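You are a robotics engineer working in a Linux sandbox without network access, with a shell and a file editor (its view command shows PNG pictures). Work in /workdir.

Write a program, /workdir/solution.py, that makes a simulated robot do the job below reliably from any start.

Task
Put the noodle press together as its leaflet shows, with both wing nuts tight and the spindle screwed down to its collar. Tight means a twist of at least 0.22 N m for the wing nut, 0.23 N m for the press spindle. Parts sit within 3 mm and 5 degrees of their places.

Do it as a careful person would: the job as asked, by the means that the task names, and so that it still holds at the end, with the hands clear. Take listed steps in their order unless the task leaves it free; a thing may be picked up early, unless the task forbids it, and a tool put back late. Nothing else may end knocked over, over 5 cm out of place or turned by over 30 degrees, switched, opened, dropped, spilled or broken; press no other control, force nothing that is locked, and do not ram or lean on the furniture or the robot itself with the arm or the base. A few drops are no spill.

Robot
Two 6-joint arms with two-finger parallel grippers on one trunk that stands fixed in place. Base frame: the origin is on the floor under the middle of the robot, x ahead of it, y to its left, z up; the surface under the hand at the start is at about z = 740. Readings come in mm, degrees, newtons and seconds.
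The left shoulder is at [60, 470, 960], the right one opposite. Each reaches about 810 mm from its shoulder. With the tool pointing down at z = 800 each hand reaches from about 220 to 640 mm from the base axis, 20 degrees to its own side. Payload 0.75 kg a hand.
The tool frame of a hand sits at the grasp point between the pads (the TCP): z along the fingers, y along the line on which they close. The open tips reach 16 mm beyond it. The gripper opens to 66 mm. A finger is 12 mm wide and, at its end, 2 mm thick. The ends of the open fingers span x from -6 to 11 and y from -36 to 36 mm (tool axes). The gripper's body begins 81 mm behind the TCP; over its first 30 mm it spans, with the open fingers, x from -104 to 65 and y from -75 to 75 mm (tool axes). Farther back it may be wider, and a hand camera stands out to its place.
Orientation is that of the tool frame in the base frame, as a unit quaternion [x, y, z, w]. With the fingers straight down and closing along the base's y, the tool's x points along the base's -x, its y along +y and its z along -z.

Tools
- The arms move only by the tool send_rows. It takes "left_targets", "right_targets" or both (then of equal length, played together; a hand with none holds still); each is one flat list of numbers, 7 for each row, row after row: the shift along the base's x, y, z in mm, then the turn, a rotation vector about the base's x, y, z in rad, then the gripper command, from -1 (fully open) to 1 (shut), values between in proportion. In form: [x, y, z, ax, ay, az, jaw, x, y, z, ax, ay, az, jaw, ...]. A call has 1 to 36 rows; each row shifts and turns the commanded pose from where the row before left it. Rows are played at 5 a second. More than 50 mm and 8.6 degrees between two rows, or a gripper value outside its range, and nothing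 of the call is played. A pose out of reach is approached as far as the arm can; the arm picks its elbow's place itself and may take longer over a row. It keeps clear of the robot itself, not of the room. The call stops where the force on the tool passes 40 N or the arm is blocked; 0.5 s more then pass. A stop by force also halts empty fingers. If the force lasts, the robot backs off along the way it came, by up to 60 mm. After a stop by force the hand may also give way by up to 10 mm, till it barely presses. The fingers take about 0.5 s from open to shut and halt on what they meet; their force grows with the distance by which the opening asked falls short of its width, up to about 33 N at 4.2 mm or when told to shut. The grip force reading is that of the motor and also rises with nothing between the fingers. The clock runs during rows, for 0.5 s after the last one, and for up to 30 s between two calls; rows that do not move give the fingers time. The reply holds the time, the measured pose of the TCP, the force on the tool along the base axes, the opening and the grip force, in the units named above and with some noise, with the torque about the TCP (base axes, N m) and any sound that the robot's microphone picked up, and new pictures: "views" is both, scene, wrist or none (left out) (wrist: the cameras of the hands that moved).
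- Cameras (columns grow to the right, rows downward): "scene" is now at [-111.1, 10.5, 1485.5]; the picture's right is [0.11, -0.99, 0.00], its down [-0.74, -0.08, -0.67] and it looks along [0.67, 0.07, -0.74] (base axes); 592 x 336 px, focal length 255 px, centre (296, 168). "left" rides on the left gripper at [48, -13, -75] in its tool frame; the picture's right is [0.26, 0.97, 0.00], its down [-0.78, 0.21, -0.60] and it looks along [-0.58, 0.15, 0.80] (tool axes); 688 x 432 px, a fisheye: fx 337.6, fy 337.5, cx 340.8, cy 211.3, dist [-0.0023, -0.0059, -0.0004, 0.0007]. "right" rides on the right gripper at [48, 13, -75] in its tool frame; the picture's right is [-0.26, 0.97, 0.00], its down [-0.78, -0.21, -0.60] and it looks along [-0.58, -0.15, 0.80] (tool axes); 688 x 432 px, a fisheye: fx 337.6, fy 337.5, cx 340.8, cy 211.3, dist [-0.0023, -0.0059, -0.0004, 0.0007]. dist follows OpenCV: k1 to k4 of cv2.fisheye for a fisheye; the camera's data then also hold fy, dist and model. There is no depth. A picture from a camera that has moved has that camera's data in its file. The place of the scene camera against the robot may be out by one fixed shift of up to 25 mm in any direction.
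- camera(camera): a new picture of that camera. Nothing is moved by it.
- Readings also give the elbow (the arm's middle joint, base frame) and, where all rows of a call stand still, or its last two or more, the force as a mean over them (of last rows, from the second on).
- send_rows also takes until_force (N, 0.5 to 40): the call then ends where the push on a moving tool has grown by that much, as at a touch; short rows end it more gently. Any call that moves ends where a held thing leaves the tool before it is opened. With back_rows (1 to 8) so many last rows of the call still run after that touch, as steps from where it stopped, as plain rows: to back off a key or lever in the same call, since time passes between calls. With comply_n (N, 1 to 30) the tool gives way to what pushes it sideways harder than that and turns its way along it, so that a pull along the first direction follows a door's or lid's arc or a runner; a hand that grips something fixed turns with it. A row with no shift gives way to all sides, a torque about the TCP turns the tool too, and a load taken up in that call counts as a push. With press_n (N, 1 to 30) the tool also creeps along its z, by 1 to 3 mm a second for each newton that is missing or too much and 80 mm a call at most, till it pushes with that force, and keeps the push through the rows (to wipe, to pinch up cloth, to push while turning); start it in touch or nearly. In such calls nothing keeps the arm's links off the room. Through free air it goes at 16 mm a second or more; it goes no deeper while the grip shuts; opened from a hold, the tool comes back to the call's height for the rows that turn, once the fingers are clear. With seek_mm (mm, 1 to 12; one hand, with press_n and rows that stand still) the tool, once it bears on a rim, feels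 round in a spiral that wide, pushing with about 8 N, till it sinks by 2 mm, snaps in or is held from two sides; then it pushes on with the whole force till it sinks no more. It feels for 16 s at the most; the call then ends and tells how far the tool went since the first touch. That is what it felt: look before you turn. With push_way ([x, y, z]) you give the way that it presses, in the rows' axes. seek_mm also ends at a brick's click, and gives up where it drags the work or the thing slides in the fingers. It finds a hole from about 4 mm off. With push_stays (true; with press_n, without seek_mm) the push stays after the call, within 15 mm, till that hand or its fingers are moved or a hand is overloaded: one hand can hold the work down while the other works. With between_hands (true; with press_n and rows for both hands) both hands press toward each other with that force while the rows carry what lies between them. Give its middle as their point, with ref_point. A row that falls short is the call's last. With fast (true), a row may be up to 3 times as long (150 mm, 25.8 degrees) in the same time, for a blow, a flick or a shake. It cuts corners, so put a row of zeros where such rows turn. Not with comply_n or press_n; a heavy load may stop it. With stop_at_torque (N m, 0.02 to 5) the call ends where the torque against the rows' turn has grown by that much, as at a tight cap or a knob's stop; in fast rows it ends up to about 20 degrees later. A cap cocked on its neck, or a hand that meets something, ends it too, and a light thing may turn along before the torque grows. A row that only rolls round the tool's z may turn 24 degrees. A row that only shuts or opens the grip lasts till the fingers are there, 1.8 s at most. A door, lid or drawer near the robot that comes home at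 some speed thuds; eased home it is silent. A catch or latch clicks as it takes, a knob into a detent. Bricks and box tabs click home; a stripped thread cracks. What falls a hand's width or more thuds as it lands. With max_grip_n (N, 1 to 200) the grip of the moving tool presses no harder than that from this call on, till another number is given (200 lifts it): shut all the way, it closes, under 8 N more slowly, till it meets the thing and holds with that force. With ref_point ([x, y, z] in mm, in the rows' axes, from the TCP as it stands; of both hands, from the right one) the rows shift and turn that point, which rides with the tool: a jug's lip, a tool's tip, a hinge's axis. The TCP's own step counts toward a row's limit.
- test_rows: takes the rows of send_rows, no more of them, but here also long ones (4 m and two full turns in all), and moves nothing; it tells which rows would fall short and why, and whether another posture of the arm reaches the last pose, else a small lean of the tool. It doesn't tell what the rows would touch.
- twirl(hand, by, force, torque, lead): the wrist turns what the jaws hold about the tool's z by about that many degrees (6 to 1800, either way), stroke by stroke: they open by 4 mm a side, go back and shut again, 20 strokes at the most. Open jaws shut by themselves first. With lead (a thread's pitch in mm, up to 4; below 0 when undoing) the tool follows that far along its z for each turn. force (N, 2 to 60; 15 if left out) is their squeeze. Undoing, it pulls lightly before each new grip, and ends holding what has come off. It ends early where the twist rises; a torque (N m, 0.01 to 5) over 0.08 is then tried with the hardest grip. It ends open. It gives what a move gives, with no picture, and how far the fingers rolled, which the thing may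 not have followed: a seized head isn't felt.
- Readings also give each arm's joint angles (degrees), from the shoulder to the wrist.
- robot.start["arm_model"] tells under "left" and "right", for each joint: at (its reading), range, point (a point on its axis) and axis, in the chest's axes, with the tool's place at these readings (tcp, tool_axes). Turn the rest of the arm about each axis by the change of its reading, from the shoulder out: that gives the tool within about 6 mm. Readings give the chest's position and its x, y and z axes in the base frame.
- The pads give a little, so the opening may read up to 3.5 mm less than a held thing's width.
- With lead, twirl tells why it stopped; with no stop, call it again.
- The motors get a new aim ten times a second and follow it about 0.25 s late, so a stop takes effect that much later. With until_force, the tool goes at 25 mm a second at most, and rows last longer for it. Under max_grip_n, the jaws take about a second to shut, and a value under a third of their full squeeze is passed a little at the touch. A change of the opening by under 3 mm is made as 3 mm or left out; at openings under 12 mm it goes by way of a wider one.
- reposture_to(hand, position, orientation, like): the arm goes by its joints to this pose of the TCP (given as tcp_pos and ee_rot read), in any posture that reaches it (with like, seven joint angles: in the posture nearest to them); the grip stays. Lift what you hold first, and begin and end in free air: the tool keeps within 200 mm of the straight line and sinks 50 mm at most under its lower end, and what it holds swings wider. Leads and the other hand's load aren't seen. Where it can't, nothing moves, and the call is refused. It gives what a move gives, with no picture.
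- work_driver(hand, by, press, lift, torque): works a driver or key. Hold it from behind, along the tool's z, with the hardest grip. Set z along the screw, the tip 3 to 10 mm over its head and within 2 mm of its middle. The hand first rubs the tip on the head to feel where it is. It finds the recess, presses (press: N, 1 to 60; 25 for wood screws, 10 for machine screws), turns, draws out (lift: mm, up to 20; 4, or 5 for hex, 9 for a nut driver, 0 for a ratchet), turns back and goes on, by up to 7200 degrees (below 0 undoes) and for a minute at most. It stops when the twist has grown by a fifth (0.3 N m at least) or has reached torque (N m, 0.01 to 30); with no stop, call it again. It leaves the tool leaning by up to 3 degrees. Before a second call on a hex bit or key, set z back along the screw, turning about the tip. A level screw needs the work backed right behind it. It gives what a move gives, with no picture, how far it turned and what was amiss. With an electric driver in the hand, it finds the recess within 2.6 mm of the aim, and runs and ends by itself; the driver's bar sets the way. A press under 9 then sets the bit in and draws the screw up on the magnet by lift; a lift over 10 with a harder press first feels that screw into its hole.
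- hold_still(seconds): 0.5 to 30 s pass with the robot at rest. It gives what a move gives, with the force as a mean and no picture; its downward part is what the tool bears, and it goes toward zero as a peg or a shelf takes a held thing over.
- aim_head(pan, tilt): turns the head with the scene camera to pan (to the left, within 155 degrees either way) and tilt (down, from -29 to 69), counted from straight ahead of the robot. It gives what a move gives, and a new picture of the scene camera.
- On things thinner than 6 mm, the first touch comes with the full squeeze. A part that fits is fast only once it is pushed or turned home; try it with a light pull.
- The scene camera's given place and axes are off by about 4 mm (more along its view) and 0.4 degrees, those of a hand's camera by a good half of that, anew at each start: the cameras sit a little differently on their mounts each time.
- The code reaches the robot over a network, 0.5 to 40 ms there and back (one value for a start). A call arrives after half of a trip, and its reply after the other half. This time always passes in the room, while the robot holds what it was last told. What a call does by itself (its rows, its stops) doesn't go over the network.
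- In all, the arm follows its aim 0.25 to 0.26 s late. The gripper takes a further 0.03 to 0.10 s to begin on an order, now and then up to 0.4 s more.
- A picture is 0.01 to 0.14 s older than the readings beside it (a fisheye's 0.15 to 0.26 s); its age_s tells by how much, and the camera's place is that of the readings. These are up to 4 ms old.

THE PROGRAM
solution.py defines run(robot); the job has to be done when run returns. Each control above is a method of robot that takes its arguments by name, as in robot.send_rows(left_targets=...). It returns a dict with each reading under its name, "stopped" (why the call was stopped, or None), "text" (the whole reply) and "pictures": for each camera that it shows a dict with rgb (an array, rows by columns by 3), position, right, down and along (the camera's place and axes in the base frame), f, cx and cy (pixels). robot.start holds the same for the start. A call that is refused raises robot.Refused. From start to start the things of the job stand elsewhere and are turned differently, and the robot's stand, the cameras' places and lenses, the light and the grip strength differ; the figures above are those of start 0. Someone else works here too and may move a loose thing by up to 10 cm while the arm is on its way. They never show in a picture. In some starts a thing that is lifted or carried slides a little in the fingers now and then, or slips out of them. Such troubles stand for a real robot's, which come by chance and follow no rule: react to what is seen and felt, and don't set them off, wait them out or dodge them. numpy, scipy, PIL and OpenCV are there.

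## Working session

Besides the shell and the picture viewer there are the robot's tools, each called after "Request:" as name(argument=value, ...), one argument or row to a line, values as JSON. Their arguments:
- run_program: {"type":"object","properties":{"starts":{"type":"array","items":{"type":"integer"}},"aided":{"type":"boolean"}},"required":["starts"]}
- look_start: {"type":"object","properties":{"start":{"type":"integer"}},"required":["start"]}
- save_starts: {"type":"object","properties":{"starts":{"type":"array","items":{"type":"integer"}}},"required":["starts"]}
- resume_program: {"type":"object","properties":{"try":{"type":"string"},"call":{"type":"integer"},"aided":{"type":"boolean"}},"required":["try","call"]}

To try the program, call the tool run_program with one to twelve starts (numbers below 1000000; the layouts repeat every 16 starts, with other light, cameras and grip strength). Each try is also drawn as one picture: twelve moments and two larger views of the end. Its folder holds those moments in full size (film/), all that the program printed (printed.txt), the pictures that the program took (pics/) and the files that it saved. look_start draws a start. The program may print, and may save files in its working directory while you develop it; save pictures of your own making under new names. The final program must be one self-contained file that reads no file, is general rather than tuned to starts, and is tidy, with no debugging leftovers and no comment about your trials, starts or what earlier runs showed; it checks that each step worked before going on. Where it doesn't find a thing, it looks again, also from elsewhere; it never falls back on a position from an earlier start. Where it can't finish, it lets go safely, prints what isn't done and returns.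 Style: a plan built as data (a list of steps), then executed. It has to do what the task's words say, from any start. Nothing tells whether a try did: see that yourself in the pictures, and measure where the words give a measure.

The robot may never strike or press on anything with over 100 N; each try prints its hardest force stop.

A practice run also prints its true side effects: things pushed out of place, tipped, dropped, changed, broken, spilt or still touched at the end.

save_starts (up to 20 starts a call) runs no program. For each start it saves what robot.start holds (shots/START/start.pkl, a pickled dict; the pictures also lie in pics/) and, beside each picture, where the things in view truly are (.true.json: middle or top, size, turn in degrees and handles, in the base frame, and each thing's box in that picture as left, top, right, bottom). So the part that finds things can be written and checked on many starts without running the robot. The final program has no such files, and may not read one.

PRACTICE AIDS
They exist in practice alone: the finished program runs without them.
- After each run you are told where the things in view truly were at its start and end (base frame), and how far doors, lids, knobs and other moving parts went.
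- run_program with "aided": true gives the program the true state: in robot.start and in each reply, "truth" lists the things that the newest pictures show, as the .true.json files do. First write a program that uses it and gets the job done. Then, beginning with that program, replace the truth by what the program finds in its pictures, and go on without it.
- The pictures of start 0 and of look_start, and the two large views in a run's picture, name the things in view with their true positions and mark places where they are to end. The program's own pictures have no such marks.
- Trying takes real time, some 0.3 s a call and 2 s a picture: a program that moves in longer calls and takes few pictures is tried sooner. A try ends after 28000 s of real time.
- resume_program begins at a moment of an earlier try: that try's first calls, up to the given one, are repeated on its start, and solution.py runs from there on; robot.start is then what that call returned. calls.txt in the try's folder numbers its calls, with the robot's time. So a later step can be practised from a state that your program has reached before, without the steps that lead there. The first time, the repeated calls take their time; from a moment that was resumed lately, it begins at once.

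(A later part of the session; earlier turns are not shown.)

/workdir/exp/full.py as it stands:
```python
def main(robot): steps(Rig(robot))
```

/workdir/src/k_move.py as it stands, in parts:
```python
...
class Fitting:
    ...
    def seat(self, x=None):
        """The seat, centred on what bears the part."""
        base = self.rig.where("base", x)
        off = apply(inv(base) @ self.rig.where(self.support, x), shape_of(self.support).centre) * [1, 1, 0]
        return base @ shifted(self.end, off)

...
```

```bash
cd /workdir && for s in 38 61; do grep -E "TRIAL . [1-9]| top " runs/042_start$s/log.txt | sed 's/ *top /(/; s/ tilt /,/; s/TRIAL/ =/; s/tmax.*turned/r/; s/ time.*/;/' | tr -d '\n' | cut -c1-1100; echo; done; for s in 21 38 44 61; do grep -B4 "left the tool" runs/042_start$s/log.txt | sed 's/| base[^|]*//; s/; the comm.*//' | cut -c1-110; done; grep -h " top " runs/042_start62/log.txt | sed 's/ *top /(/; s/ tilt /,/' | tr -d '\n' | cut -c1-400
```

```text
(-2.0,0.1(-2.0,0.0(-1.8,0.1(-14.3,0.2 = A 1 r 1;(-2.0,0.0(-1.2,0.2(-6.2,0.2 = B 1 r 0;(-1.6,0.1(-1.7,0.1(-1.7,0.1(-1.8,1.2 = C 3 r 1;(-1.5,0.1(-2.8,0.2 = D 1 r 1;(-1.2,0.2(-8.6,1.4 = A 1 r 1;(-2.1,0.1(-1.7,0.1(-6.4,0.3 = B 1 r 0;(-1.2,0.3(-4.1,0.2 = C 1 r 1;(-0.7,0.4(-0.5,0.5(-0.9,0.4(-1.5,0.2(-0.7,0.5 = D 5 r 1;(-0.2,0.7(-1.8,0.7 = A 1 r 1;(-1.1,0.4(-5.6,0.4 = B 1 r 1;(-2.1,0.1(-1.8,0.1(-2.1,0.1 = C 1 r 1;(-1.4,0.2(-0.5,0.5(-1.6,0.2(-0.8,0.5(-1.4,0.3 = D 5 r 2;(-1.3,0.2(-8.6,1.1 = A 1 r 1;(-2.0,0.4(-0.4,0.7(-0.4,0.6(-0.3,0.7(-2.1,0.1 = B 3 r 1;(-2.1,0.1(-0.9,0.3(-2.0,1.5 = C 1 r 1;(-2.0,0.1(-1.7,0.2(-0.9,0.4(-0.7,0.5(-1.3,0.3(-0.3,0.7 = D 5 r 2;(-0.6,0.4(-10.7,2.6 = A 1 r 2;(0.9,0.7(-1.8,0.1(1.3,4.6(-1.1,4.0(2.0,5.7

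(-2.2,0.3(-1.4,0.1(-4.6,0.1 = A 1 r 1;(-4.4,0.1(-1.5,0.5(-2.1,1.7 = B 1 r 1;(-2.0,0.5(-2.6,0.4(-1.7,0.3(-1.8,0.6 = C 1 r 1;(-1.6,0.3(-1.7,0.4(-1.6,3.9(-1.6,0.2(-1.8,0.4 = D 5 r 9;(-1.9,0.1(-1.5,0.1(-1.4,1.7(-5.8,0.8 = A 2 r 3;(-3.1,0.3(-3.3,0.1(-1.5,0.6(-1.5,0.3(-2.5,0.2 = B 2 r 3;(-1.3,1.7(-2.8,0.7 = C 1 r 3;(-1.7,0.6(-1.9,0.5 = D 1 r 3;(-1.8,0.5(-6.3,0.1 = A 1 r 2;(-1.7,0.7(-5.0,0.6 = B 1 r 2;(-1.8,0.4(-1.3,0.8(-2.1,0.2 = C 1 r 3;(-1.4,0.7(-1.5,0.2(-1.0,0.2(-1.4,0.5(-1.3,0.5 = D 5 r 8;(-1.8,0.3(-1.7,0.4(-1.2,0.7(-1.5,0.0(-4.5,0.2 = C 1 r 1;(-3.9,0.0(-2.9,0.5(-1.5,1.2(-1.6,0.9(-1.3,3.1(-2.9,0.4 = D 3 r 9;(-2.4,1.7(-2.3,0.3(-2.5,0.3(-1.0,1.7(-4.4,2.2 = A 1 r 4;(-2.6,0.1(-1.2,0.7(-2.8,1.6 = B 1 r 2;(-0.8,0.8(-1.8,0.8(-2.1,1.0 = C 2 r 4;(-0.7,0.9(-0.9,0.8(-1.1,0.7(-0.7,0.9(-0.6,0.9 = D 5 r 9;(-0.7,0.6(-0.5,0.5(-0.4,1.0

 #532 look left | cradle 0.49/162 z1.7 at[ 410 -115  958] t2 err[ 4.8 -3.8  2.3] y-90 t10
 #535 look left | cradle 0.68/233 z2.8 at[ 407 -112  950] t2 err[ 3.2 -2.9 -2.4] y-90 t2
     top -2.8 tilt 0.5
TRIAL C 0 tmax 0 turned 2 time 7
 #536 send_rows STOPPED stopped in row 5 (right hand): the held thing left the tool
 #374 look right | cradle 0.65/178 z2.4 at[511 -65 947] t4 err[ 2.4 -1.8 -1. ] y-90 t4
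     top -1.1 tilt 4.0
 #379 look right | cradle 0.61/184 z3.8 at[511 -64 948] t6 err[ 2.4 -1.4 -1. ] y-90 t6
     top 2.0 tilt 5.7
 #381 send_rows STOPPED stopped in row 24 (left hand): the held thing left the tool
 #586 look right | cradle 0.74/262 z0.7 at[410 -14 950] t0 err[ 0.6 -0.7 -1.7] y90 t0
     top -2.3 tilt 0.3
TRIAL A 0 tmax 0 turned 1 time 7
 #588 look right | cradle 0.19/67 z3.5 NO at[410 -13 955] t1 err[ 2.5 -0.2  3.3] y90 t9
 #589 send_rows STOPPED stopped in row 4 (left hand): the held thing left the tool
 #276 look right | cradle 0.72/219 z1.8 at[510  91 951] t1 err[ 4.5  0.5 -1.2] y89 t0
     top -1.7 tilt 0.4
 #281 look right | cradle 0.72/215 z1.3 at[510  91 951] t1 err[ 4.2  0.6 -1. ] y89 t0
     top -1.2 tilt 0.7
 #283 send_rows STOPPED stopped in row 17 (left hand): the held thing left the tool
--
 #461 look right | cradle 0.72/205 z0.7 at[510  90 952] t1 err[ 3.8  0.3 -1.1] y88 t0
     top -0.5 tilt 0.5
 #466 look right | cradle 0.71/209 z2.2 at[509  90 951] t1 err[ 3.2  1.  -0.6] y88 t1
     top -0.4 tilt 1.0
 #468 send_rows STOPPED stopped in row 24 (left hand): the held thing left the tool
(-1.9,0.2(-1.8,0.3(-2.0,0.3(-2.2,0.2(-2.1,0.5(-2.3,0.0(-2.2,0.3(-2.4,0.2(-2.2,0.4(-2.3,0.3(-1.0,0.7(-5.4,0.2(-1.6,0.4(-2.0,0.1(-2.1,0.2(-1.9,0.3(-2.4,0.1(-2.4,0.3(-2.3,0.1(-2.0,0.5(-2.2,0.1(-2.2,0.0(-2.2,0.3(-1.9,0.5(-2.1,0.4(-1.9,0.4(-1.9,0.2(-2.4,0.0(-2.7,0.3(-1.3,0.3(-5.9,1.3(-2.2,0.0(-2.1,0.2(-2.1,0.3(-1.7,0.5(-1.7,0.3(-1.8,0.1(-1.8,0.3(-1.5,0.1(-6.3,5.4(-2.2,0.2(-2.1,0.1(-1.8,0.2(-2.7,0.7(-2.
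```

```bash
cd /workdir
rm -rf runs/042_*/pics runs/042_*/film runs/042_*/ov*; grep -E "lay (sleeve left|piston)" runs/041_start59/log.txt runs/041_start50/log.txt | cut -c5-120 | uniq | tail -9; grep -B3 -m1 "not where" runs/041_start53/log.txt | sed 's/| base[^|]*//' | cut -c1-150;  grep -B3 -m1 "not where" runs/041_start50/log.txt | sed 's/| base[^|]*//' | cut -c1-150; cat src/g_room.py
```

```text
/041_start59/log.txt:    lay sleeve left at[ 527 -107  807] t0 err[ 0.  -0.4  0.3] y-90 t0 dz2.0 
/041_start59/log.txt:    lay sleeve left at[239 623 734] t90 err[-229.3  485.7 -151.9] y-64 t0 dz0.1 
/041_start59/log.txt:    lay sleeve left at[238 626 735] t90 err[-229.6  489.3 -151.4] y-64 t0 dz-0.0 
/041_start59/log.txt:    lay sleeve left at[238 629 734] t90 err[-229.7  492.5 -151.6] y-64 t0 dz-0.0 
/041_start50/log.txt:    lay piston at[512 365 781] t0 err[ 0.4 -0.1 -0.1] y-90 t0 dz-0.3 
/041_start50/log.txt:    lay sleeve left at[ 528 -158  807] t0 err[ 0.7 -1.2  0.1] y-90 t0 dz2.2 
/041_start50/log.txt:    lay sleeve left at[579  45 763] t90 err[ 1.  -2.1  0.8] y-110 t90 dz2.5 
/041_start50/log.txt:    lay sleeve left at[579  45 763] t90 err[ 1.3 -1.5  0.9] y-110 t90 dz1.4 
/041_start50/log.txt:    lay sleeve left at[579  45 763] t90 err[ 1.3 -2.   0.8] y-110 t90 dz2.1 
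    plan_carry PLAN cradle l 5.7 VIA[284   9 752] pt[28  0 12] w7 take 62/0 put 0/-180 
 #71 look left | board 0.49/5 z0.3 NO | cradle 0.24/78 z2.5 NO at[204 136 765] t75 err[-197.2  168.2  -14.4] y-99 t0
 #73 look left | board 0.40/3 z0.4 NO | cradle 0.18/61 z0.8 NO at[204 136 765] t75 err[-197.2  168.2  -14.4] y-99 t0
 [3 #73 the cradle is not where it was]
    plan_carry PLAN cradle l 1.4 fall20 pt[28  0 12] w7 take 15/-91 put 15/89 
 #36 look left | board 0.64/16 z0.6 NO | cradle 0.13/33 z3.9 NO at[342 290 759] t0 err[17.9 75.8  0.1] y-90 t0
 #38 look left | board 0.34/4 z0.5 NO | cradle 0.15/48 z4.1 NO at[342 290 759] t0 err[17.9 75.8  0.1] y-90 t0
 [3 #38 the cradle is not where it was]


# ---------------------------------------------------------------- collisions
ROOMY = 15.0  # clearances are only told up to this


class Cloud:
    """Points on a moving thing, each with the margin that it should keep, sorted into small groups."""

    def __init__(self, points, margins):
        groups = [np.c_[points, np.broadcast_to(margins, len(points))]]
        while len(groups[0]) > 24:
            groups = [half for g in groups for half in np.array_split(g[np.argsort(g[:, np.ptp(g[:, :3], axis=0).argmax()])], 2)]
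        self.groups = np.array([np.resize(g, (len(groups[0]), 4)) for g in groups])
        self.centres = self.groups[..., :3].mean(1)
        self.radii = (np.linalg.norm(self.groups[..., :3] - self.centres[:, None], axis=2) + self.groups[..., 3]).max(1)
        self.centre = self.centres.mean(0)
        self.radius = (np.linalg.norm(self.centres - self.centre, axis=1) + self.radii).max()

    def clearance(self, poses, bodies):
        """For each of many poses, the least room left between the points and the (shape, pose) bodies."""
        least = np.full(len(poses), ROOMY)
        middles = poses[:, :3, :3] @ self.centre + poses[:, :3, 3]
        for shape, T in bodies:
            near = np.flatnonzero((shape.distance(apply(inv(T), middles)) < self.radius + ROOMY) & (least > -ROOMY))
            if not len(near):
                continue
            local = inv(T) @ poses[near]
            turn, shift = np.swapaxes(local[:, :3, :3], 1, 2), local[:, None, :3, 3]
            bound = shape.distance((self.centres @ turn + shift).reshape(-1, 3)).reshape(len(near), -1) - self.radii
            m, k = np.nonzero(bound < least[near, None])
            if len(m):
                points = self.groups[k, :, :3] @ turn[m] + shift[m]
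                gaps = shape.distance(points.reshape(-1, 3)).reshape(len(m), -1) - self.groups[k, :, 3]
                np.minimum.at(least, near[m], gaps.min(1))
        return least


def finger_cloud(shape):
    fine, coarse = shape.surface(3.0), shape.surface(6.0)
    points = np.vstack([fine[fine[:, 2] > -12], coarse[coarse[:, 2] <= -12]])
    return Cloud(points, 1.0 + 0.05 * (16 - points[:, 2]))


FINGER_CLOUDS = {side: finger_cloud(shape) for side, shape in FINGERS.items()}
PALM_CLOUD = Cloud(PALM.surface(6.0), 2.0)
FOREARM_CLOUD = Cloud(np.linspace(0, FOREARM, 16)[:, None] * Z, 45.0)
PART_CLOUDS = {kind: Cloud(shape.surface(7.0), 2.0) for kind, shape in KIT.items() if kind not in ("board", "base", "stand")}


def hand_bodies(tool, opening):
    return [(PALM, tool)] + [(FINGERS[side], tool @ pose(side * opening / 2 * Y)) for side in (1, -1)]


def hand_clearance(forearms, tools, opening, bodies):
    """The room that the fingers have, and the room that the rest of the arm has."""
    apart = np.zeros_like(tools)
    apart[:, :3, 3] = tools[:, :3, 1] * np.reshape(opening, (-1, 1)) / 2
    gaps = [FINGER_CLOUDS[side].clearance(tools + side * apart, bodies) for side in (1, -1)]
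    return np.array([np.minimum(*gaps), np.minimum(PALM_CLOUD.clearance(tools, bodies), FOREARM_CLOUD.clearance(forearms, bodies))])


def strain(q):
    """How awkward postures are: 0 at ease, infinite where they mustn't be used."""
    degrees = np.degrees(q)
    block_inward = np.maximum(np.cos(q[..., 5]) * -1, 0)
    room = np.stack([(degrees[..., 2] - 29) / 20, (degrees[..., 4] - 14) / 20, (120 - 22 * block_inward - degrees[..., 4]) / 12,
                     (np.degrees(np.minimum(q - JOINT_LOW, JOINT_HIGH - q)) / [20, 6, 20, 20, 20, 20]).min(-1) - 0.15], -1)
    return np.where(room.min(-1) < 0, np.inf, np.sum(np.maximum(1 - room, 0) ** 2, -1))


LEVERS = np.array([500, 500, 400, 150, 200, 80.0])  # about how many mm a joint moves the hand for each radian


def stretch(a, b, step=10.0):
    """Postures on the straight way from a to b in joint space."""
    return np.linspace(a, b, 2 + int(np.linalg.norm((b - a) * LEVERS) / step))


def find_way(start, goal, free):
    """Postures to pass on the way from start to goal, or None. free(postures) tells which are allowed."""
    if free(stretch(start, goal)).all():
        return [start, goal]
    random = np.random.default_rng(0)
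    trees = [[(start, None)], [(goal, None)]]

    def grow(tree, target):
        k = np.argmin(np.linalg.norm((np.array([node[0] for node in tree]) - target) * LEVERS, axis=1))
        way = stretch(tree[k][0], target)
        ok = free(way)
        last = len(way) - 1 if ok.all() else np.argmin(ok) - 2
        if last > 0:
            tree.append((way[last], k))
        return tree[-1][0] if last > 0 else None, ok.all()

    def branch(tree):
        way, k = [], len(tree) - 1
        while k is not None:
            way.append(tree[k][0])
            k = tree[k][1]
        return way

    for turn in range(400):
        raised = np.radians([0, -12, 0, 0, 0, 0])
        target = start + random.random() * (goal - start) + raised + random.normal(size=6) * (60 + turn) / LEVERS
        reached, _ = grow(trees[turn % 2], target)
        if reached is not None and grow(trees[1 - turn % 2], reached)[1]:
            way = branch(trees[0])[::-1] + branch(trees[1])[1:]
            short = [way[0]]
            while len(way) > 1:
                k = next(k for k in range(len(way) - 1, 0, -1) if k == 1 or free(stretch(way[0], way[k])).all())
                way = way[k:]
                short.append(way[0])
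            return short
    return None
```

```bash
cd /workdir && wc -l src/*.py exp/harness.py exp/full.py exp/drop.py && cat mk.sh
```

```text
    88 src/a_geometry.py
   178 src/b_shapes.py
    86 src/c_kit.py
   303 src/d_vision.py
    74 src/e_arm.py
   107 src/f_belief.py
   115 src/g_room.py
   339 src/h_rig.py
   240 src/i_grasps.py
    42 src/j_layout.py
    99 src/j_search.py
   211 src/k_look.py
   348 src/k_move.py
   142 src/l_wrench.py
    66 src/m_plan.py
   166 exp/harness.py
     1 exp/full.py
    36 exp/drop.py
  2641 total
#!/bin/sh
# mk.sh [exp file]: build solution.py from src (+ harness + experiment)
cd /workdir; if [ -n "$1" ]; then cat src/*.py exp/harness.py exp/$1.py > solution.py; else cat src/*.py > solution.py; fi; python3 -m py_compile solution.py && rm -rf __pycache__
```

```bash
cd /workdir && cat src/k_move.py src/m_plan.py
```

```text
# ---------------------------------------------------- taking and setting down
def resting_spread(mm, degrees):
    """How far off a part that rests on the bench may be."""
    return spread_of((mm, mm, 0.4), (0.4, 0.4, degrees))


def headroom(name, part, tool):
    """How far a tool has to rise for its fingertips to be over the part."""
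    return apply(part, shape_of(name).corners)[:, 2].max() - apply(tool, PAD)[2] + 15


def rise_by(rig, hand, height):
    rig.arms[hand].relax()
    return rig.glide(hand, shifted(rig.tool(hand), height * Z), 10.0)


def push_down(rig, hand, depth):
    """Sends a hand further down in steps, but no further once it bears on something."""
    steps, bearing = int(np.ceil(depth / 5)), rig.reply[hand + "_contact_force"][2] + 8
    for _ in range(steps):
        if rig.reply[hand + "_contact_force"][2] < bearing:
            rig.glide(hand, shifted(rig.belief.tool(hand, rig.arms[hand].aim), -depth / steps * Z), 3.0, touching=True)


def descend(rig, hand, goal):
    """Lowers a hand to a pose. If friction leaves it short, it is sent further, for as long as it follows."""
    rig.glide(hand, goal, 6.0, touching=True)
    before, short = np.inf, rig.tool(hand)[2, 3] - goal[2, 3]
    while 2.5 < short < before - 1:
        push_down(rig, hand, min(short, 5))
        before, short = short, rig.tool(hand)[2, 3] - goal[2, 3]


def shut_on(rig, plan):
    """Shuts the fingers. True if they hold the part as planned.

    A nut is held lightly, and by its wings only if they lie square between the pads: else it would shoot out.
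    """
    arm, width = rig.arms[plan.hand], plan.grasp["width"]
    if kind_of(plan.name) != "nut":
        rig.fingers(plan.hand, 0, pushing=not plan.grasp["fits"])
    else:
        rig.fingers(plan.hand, 0, pushing=True, force=6)
        if plan.grasp["fits"] and arm.width < width - 0.5:
            return False
        rig.fingers(plan.hand, 0, pushing=True, force=12)
    return abs(arm.width - width) < 5 if plan.grasp["fits"] else arm.width > 1.5


def take(rig, plan):
    """Grips a part as planned, and lifts it."""
    name, hand, arm, sink = plan.name, plan.hand, rig.arms[plan.hand], handling(plan.name).sink
    held = inv(rig.where(name)) @ plan.start @ plan.grasp["tool"]

    def target(rise):
        return shifted(rig.where(name) @ held, rise * Z)

    def refind():
        return rig.look(hand, "board", name).found[name]

    above, lift = headroom(name, rig.where(name), target(0)), lift_for(rig, name)
    arm.opening = plan.grasp["opening"]
    go(rig, hand, target(above + 30), [target(0)])
    rig.belief.loosen(name, "pose", resting_spread(3, 4))
    seen, lead = refind(), np.zeros(3)
    for _ in range(3):
        rig.glide(hand, target(above + 2))
        if not (refind() or seen):
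            raise Lost("the %s is not where it was" % name)
        rig.settle(hand, target(above - 3), 1.5, 4)
        descend(rig, hand, shifted(target(1 + sink / 3), lead))
        off = difference(rig.tool(hand), target(1 + sink / 3))[:3]
        if np.linalg.norm((off * [1, 1, 0.5]) @ target(0)[:3, :3] * [1, 0.6, 1]) < 2.5:
            break
        seen, lead = False, lead - np.clip(off, -4, 4) * [0.6, 0.6, 0]
        rig.belief.loosen(name, "pose", resting_spread(2, 3))
    if sink:
        push_down(rig, hand, 1 + 4 * sink / 3)
    if not shut_on(rig, plan):
        rig.misses.append((hand, target(0)))
        rig.fingers(hand, plan.grasp["opening"])
        rise_by(rig, hand, above + 20)
        raise Lost("the fingers missed the " + name)
    grip = inv(rig.tool(hand)) @ rig.where(name) @ held @ inv(plan.grasp["tool"])
    off = untwist(pose(-PAD) @ grip @ plan.grasp["tool"] @ pose(PAD)) * [1, 0, 1, 0, 1, 0]
    arm.held, arm.held_width = name, arm.width
    rig.belief.put(name, hand, pose(PAD) @ twist(off) @ pose(-PAD) @ inv(plan.grasp["tool"]),
                   spread_of((1.5, 0.4, 1.5), (4, 4, 4) if kind_of(name) == "nut" else (2, 4, 2)), PAD)
    height = rig.tool(hand)[2, 3]
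    rise_by(rig, hand, lift + 5)
    if rig.tool(hand)[2, 3] < height + lift / 3:
        let_go(rig, plan, None, rig.where(name), resting_spread(4, 8))
        raise Setback("the %s doesn't come free" % name)


def check_grip(rig, hand, *names):
    """Looks at the part in a hand, which may have slid in the fingers. True if it was seen."""
    name = rig.arms[hand].held
    rig.belief.loosen(name, "pose", spread_of((1, 0.1, 1), (0.5, 2, 0.5)))
    view = rig.look(hand, name, *names)
    if not view.found[name]:
        rig.belief.loosen(name, "pose", spread_of((6, 1, 6), (4, 14, 4)))
        rig.see(view, name)
    return view.found[name]


def grasp_of(rig, hand):
    """The grasp that a hand really has, as an array of one."""
    tool, width = inv(rig.grip(hand)), rig.arms[hand].width
    return np.array([(tool, tool, 0, width, min(width + 14, FULL_OPENING), True)], GRASP)


def let_go(rig, plan, carrier, T, spread):
    """Opens the fingers and lifts them off the part, which is then believed to be at T on the carrier."""
    hand, arm = plan.hand, rig.arms[plan.hand]
    above = headroom(plan.name, rig.where(plan.name), rig.tool(hand))
    arm.held = None
    rig.belief.put(plan.name, carrier, T, spread)
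    rig.fingers(hand, arm.width + 13)
    rise_by(rig, hand, max(above, plan.retreat) + 10)


def set_down(rig, plan):
    """Puts the held part down at its stop-over."""
    name, hand = plan.name, plan.hand
    tool = plan.end @ plan.grasp["tool"]
    go(rig, hand, shifted(tool, 40 * Z), [tool], 30.0)
    check_grip(rig, hand, "board")
    level = plan.end @ inv(rig.grip(hand))
    if np.isfinite(strain(rig.belief.joints(hand, level))) and angle_between(level[:3, 2], tool[:3, 2]) < 15:
        tool = level
    tips = [(PAD[0], side * rig.arms[hand].width / 2, 16) for side in (1, -1)]
    tool = shifted(tool, (BOARD_TOP - apply(tool, np.vstack([apply(rig.grip(hand), shape_of(name).corners), tips]))[:, 2].min()) * Z)
    rig.glide(hand, shifted(tool, 10 * Z), 10.0, touching=True)
    rig.glide(hand, shifted(tool, -3 * Z), 3.0, touching=True)
    let_go(rig, plan, None, plan.end, resting_spread(4, 8))


def put_away(rig, hand):
    """Puts down what a hand holds, wherever that is easiest: so that it rests steadily, or else as it hangs."""
    name, grasp, plans = rig.arms[hand].held, grasp_of(rig, hand), []
    lowest = max(apply(rig.grip(hand), shape_of(name).corners)[:, 2].max(), 17)
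    for rests, steady in stop_overs(rig, name):
        alike = (rests[:, None] @ handling(name).likes).reshape(-1, 4, 4)
        hanging = pose(np.r_[apply(rests[0], shape_of(name).centre)[:2], BOARD_TOP + lowest], STRAIGHT_DOWN) @ spins(12) @ rig.grip(hand)
        for ends, extra in ((alike, 0 if steady else 3), (hanging, 4)):
            costs = ease(rig, hand, pose(6 * Z) @ ends, grasp, (40, 0), rig.keep_out + rig.bodies([name]))[-1, :, 0]
            plans.append(Carry(costs.min() + extra, name, hand, None, grasp[0], ends[costs.argmin()]))
    plans = [plan for plan in plans if np.isfinite(plan.cost)]
    if not plans:
        raise Setback("there is no place to put the %s down" % name)
    set_down(rig, min(plans, key=lambda plan: plan.cost))


# -------------------------------------------------------------------- fitting
LEDGE = 194.0  # where the rods widen, under their threads
SUPPORTS = {"die": "cradle", "barrel": "die", "piston": "barrel", "spindle": "bar"}


def jolted(rig, mm=0.7):
    """The press stands loose, so a push may have shifted it."""
    rig.belief.loosen("base", "pose", spread_of((mm, mm, 0), (0, 0, 0.45 * mm)))


class Fitting:
    """Brings a held part to its seat, while the other hand looks on."""

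    def __init__(self, rig, plan):
        self.rig, self.plan, self.name, self.hand = rig, plan, plan.name, plan.hand
        self.how = handling(plan.name)
        self.support = SUPPORTS.get(kind_of(plan.name), "base")
        self.seen = [self.name] + [self.support] * (self.support != "base")
        self.end = inv(rig.where("base")) @ plan.end
        self.onlooker = other(plan.hand)

    def seat(self, x=None):
        """The seat, centred on what bears the part."""
        base = self.rig.where("base", x)
        off = apply(inv(base) @ self.rig.where(self.support, x), shape_of(self.support).centre) * [1, 1, 0]
        return base @ shifted(self.end, off)

    def target(self, rise):
        return shifted(self.seat(), rise * Z) @ inv(self.rig.grip(self.hand))

    def offset(self, x=None):
        return inv(self.seat(x)) @ self.rig.where(self.name, x)

    def rise(self):
        return self.offset()[2, 3]

    def doubt(self):
        """How unsure it is how the part lies over its seat: in mm, and in which direction."""
        covariance = self.rig.belief.doubt(self.offset)
        sizes, axes = np.linalg.eigh(covariance[:2, :2] + np.diag([covariance[5, 5] * self.how.span ** 2, 0]))
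        return np.sqrt(sizes[1]), self.rig.where(self.name)[:3, :2] @ axes[:, 1]

    def hover(self):
        """Holds the part over its seat. If it has slid far in the fingers, the way in is planned anew."""
        rig, hand, plan = self.rig, self.hand, self.plan
        go(rig, hand, self.target(self.how.entry + 18), [self.target(plan.fall)], 30.0)
        if not check_grip(rig, hand, *self.seen[1:]):
            raise Setback("the %s has slid in the fingers" % self.name)
        slid = untwist(rig.grip(hand) @ plan.grasp["tool"])
        if np.linalg.norm(slid[:3]) > 9 or np.degrees(np.linalg.norm(slid[3:])) > 12:
            plan.grasp = grasp_of(rig, hand)[0]
            falls, ends, costs = putting_costs(rig, hand, self.name, plan.grasp[None], rig.keep_out + rig.bodies([self.name]))
            if not np.isfinite(costs.min()):
                raise Setback("the %s can't be fitted as it is held now" % self.name)
            f, e, _ = np.unravel_index(costs.argmin(), costs.shape)
            plan.fall, self.end = falls[f], inv(rig.where("base")) @ ends[e]
            self.hover()

    def survey(self):
        """Has the other hand look at part and seat, each time across the direction that is least sure."""
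        rig = self.rig
        way = rig.belief.joints(self.hand, np.array([self.target(rise) for rise in np.linspace(self.plan.fall, self.how.entry + 35, 5)]))
        avoid = [body for q in way for body in rig.arm_bodies(self.hand, q)]
        for count in range(3):
            size, direction = self.doubt()
            if count and size < 0.5:
                break
            point = self.seat()[:3, 3] + (self.how.entry + 6) * Z
            posture = vantage(rig, self.onlooker, point, self.how.elevations[0], 130 + self.how.span / 2, direction, self.seen, avoid=avoid)
            look_from(rig, self.onlooker, posture, *self.seen)

    def line_up(self):
        for _ in range(3):
            self.rig.settle(self.hand, self.target(self.how.entry + 5), 0.8, 4)
            self.rig.look(self.onlooker, *self.seen)
            off = self.offset()
            if np.hypot(*off[:2, 3]) + abs(rotvec(off)[2]) * self.how.span < 1.1:
                break

    def watch(self):
        """Looks at the part after a push, which may have moved it in the fingers."""
        self.rig.belief.loosen(self.name, "pose", spread_of((0.7, 0.1, 0.7), (0.5, 2, 0.5)))
        jolted(self.rig, 0.4)
        self.rig.look(self.onlooker, *self.seen)

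    def enter(self, feeling):
        """Tries to start the part into its seat, straight or by feeling round for it. True if it went in, at both ends."""
        rig, hand, how = self.rig, self.hand, self.how
        if feeling:
            rig.send(hand, rig.arms[hand].rows([rig.arms[hand].aim] * 2), press_n=2, seek_mm=4, push_way=[0, 0, -1])
        else:
            rig.glide(hand, self.target(how.entry - (7 if how.span else 10)), 3.0, touching=True)
        self.watch()
        return self.rise() + how.span * abs(self.offset()[2, 1]) < how.entry - (2 if how.span else 4)

    def lower(self):
        """Slides the part down to where it is let go: in short steps, so that a catch isn't forced but stirred free."""
        rig, hand, fall, catches = self.rig, self.hand, self.plan.fall, 0
        ledge = LEDGE - self.end[2, 3] if self.support == "base" else -np.inf
        enough = fall + (6 if fall else 2.5)
        while self.rise() > enough and catches < 8:
            near_ledge = -8 < self.rise() - ledge < 10
            rise = max(self.rise() - (6 if near_ledge else 18), fall - 3, ledge - 4 if self.rise() > ledge + 2 else -np.inf)
            if not rig.glide(hand, self.target(rise), 5.0, touching=True):
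                break
            if self.rise() > max(rise + (2.5 if near_ledge or rise < 0 else 6), enough):
                catches += 1
                if self.how.span or catches % 3 == 0:
                    self.watch()
                    rig.glide(hand, self.target(self.rise()), 3.0, touching=True)
                rig.stir(hand, 3, min(1 + catches, 4))

    def run(self):
        rig = self.rig
        for attempt in range(6):
            self.hover()
            self.survey()
            self.line_up()
            if self.enter(feeling=attempt % 3 == 2):
                break
            rig.glide(self.hand, self.target(self.how.entry + 18), 8.0)
        else:
            raise Setback("the %s won't go in" % self.name)
        self.lower()
        jolted(rig)
        let_go(rig, self.plan, "base", inv(rig.where("base")) @ self.seat(), self.how.play)


def seen_in_seat(rig, name):
    """Looks along the way into a part's seat. Gives its pose from the seat; the belief has it there, or not at all."""
    how, shape, views = handling(name), shape_of(name), []
    point = apply(seat_of(rig, name), shape.centre) + (25 if name == "piston" else 0) * Z
    way_in = Shape().drum(25 + how.span, 0, how.entry + shape.corners[:, 2].max(), BLACK), seat_of(rig, name)
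    turned = [np.eye(4)] if how.turns > 2 or how.span else spins(12)[:6]
    rises, blur = np.arange(0, how.entry + 10, 20), 7
    if name == "piston":  # part of the way down, the barrel's rim would pass for its top
        rises, blur = np.r_[0, 42:80:7], 2.5
    spread = spread_of((0.8, 0.8, blur), (2, 2, 0.5 if len(turned) == 1 else 10))
    for view in islice(views_of(rig, name, point, how.elevations[1], 130 + shape.radius, [way_in]), 2):
        if name in SUPPORTS:
            rig.see(view, SUPPORTS[name])
        views.append(view)
        seat, others = seat_of(rig, name), rig.bodies([name])
        best = max((fit_near(views, shape, shifted(seat @ spin, rise * Z), spread, others) for rise in rises for spin in turned), key=merit)
        offset = inv(seat) @ best.pose
        if best.share > 0.33 and merit(best) > 4 and is_down(offset):
            level = pose(offset[:3, 3] * [0, 0, len(turned) > 1], rot(Z, yaw_of(offset[:3, 0])))
            rig.belief.put(name, "base", pose(SEATS[name]) @ level, how.play)
            return offset
    if best.share > 0.38 and merit(best) > 10:
        rig.belief.put(name, None, best.pose, spread_of(1, 1))
        return offset
    rig.lose(name)
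    return None


def is_down(offset):
    return offset is not None and offset[2, 3] < 4.5 and angle_between(offset[:3, 2], Z) < 6


def carry(rig, plan):
    take(rig, plan)
    if plan.fall is None:
        set_down(rig, plan)
    else:
        Fitting(rig, plan).run()


def fit(rig, name):
    """Brings a part to its seat, by way of stop-overs if need be, and sees that it sits there."""
    for _ in range(5):
        over_seat = np.linalg.norm((rig.middle(name) - seat_of(rig, name)[:3, 3])[:2]) < 30 and rig.middle(name)[2] > BOARD_TOP + 70
        if over_seat and is_down(seen_in_seat(rig, name)):
            return
        locate(rig, name)
        carry(rig, plan_carry(rig, name))
    raise Setback("the %s doesn't sit" % name)


def fetch_early(rig):
    """Moves those parts to a free spot that the hands couldn't take well once the press has grown."""
    order = list(SEATS)
    for count, name in enumerate(order):
        if count and name not in ON_STAND:
            later = rig.keep_out + rig.bodies(order[:count + 1]) + [(shape_of(part), seat_of(rig, part)) for part in order[:count]]
            if easiest(rig, name, later) > easiest(rig, name, rig.keep_out + rig.bodies([name])) + STOP_OVER + 1:
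                locate(rig, name)
                carry(rig, plan_carry(rig, name, later))


def easiest(rig, name, bodies):
    return min(costs.min() for costs in taking_costs(rig, name, bodies)[1].values())


# -------------------------------------------------------------------- the job
PLAN = [
    ("find the press", find_press),
    ("find the parts", survey),
    ("fetch parts that will be hard to reach", fetch_early),
    ("slide the cradle plate down the rods", fit, "cradle"),
    ("set the die in the cradle, cup up", fit, "die"),
    ("stand the barrel in the die", fit, "barrel"),
    ("drop the piston into the barrel, seat up", fit, "piston"),
    ("put the first sleeve on its rod", fit, "sleeve left"),
    ("put the second sleeve on its rod", fit, "sleeve right"),
    ("lay the cross bar on the sleeves", fit, "bar"),
    ("screw the first wing nut tight", screw, "nut left"),
    ("screw the second wing nut tight", screw, "nut right"),
    ("screw the spindle down to its collar", screw, "spindle"),
]
TRIES = 8


def stand_clear(rig):
    """Puts down what the hands hold, and parks them."""
    for hand, arm in rig.arms.items():
        if rig.clearance(hand)(arm.q[None])[0] < 5:
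            if not arm.held and arm.opening < 1:
                rig.fingers(hand, 25)
            rise_by(rig, hand, 40)
    for hand, arm in rig.arms.items():
        if arm.held:
            park(rig, other(hand))
            put_away(rig, hand)
    for hand in HANDS:
        park(rig, hand)


def recover(rig):
    """Starts afresh after a setback, with empty hands and a new look at the press."""
    stand_clear(rig)
    if "base" in rig.belief.anchors:
        jolted(rig, 6)
        look_at_base(rig, call_nearer_hand(rig, rig.middle("base")))


def perform(rig, task, action, *arguments):
    """True if a step was done, at the first try or at a later one."""
    for attempt in range(TRIES):
        try:
            if attempt:
                recover(rig)
            action(rig, *arguments)
            return True
        except (Setback, rig.robot.Refused) as setback:
            print("Setback at '%s': %s." % (task, setback))
    return False


def run(robot):
    rig = Rig(robot)
    to_do = list(PLAN)
    while to_do and perform(rig, *to_do[0]):
        print("Done: %s." % to_do.pop(0)[0])
    for task, *_ in to_do:
        print("NOT done: %s." % task)
    if not perform(rig, "stand clear", stand_clear):
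        print("NOT done: stand clear.")
```

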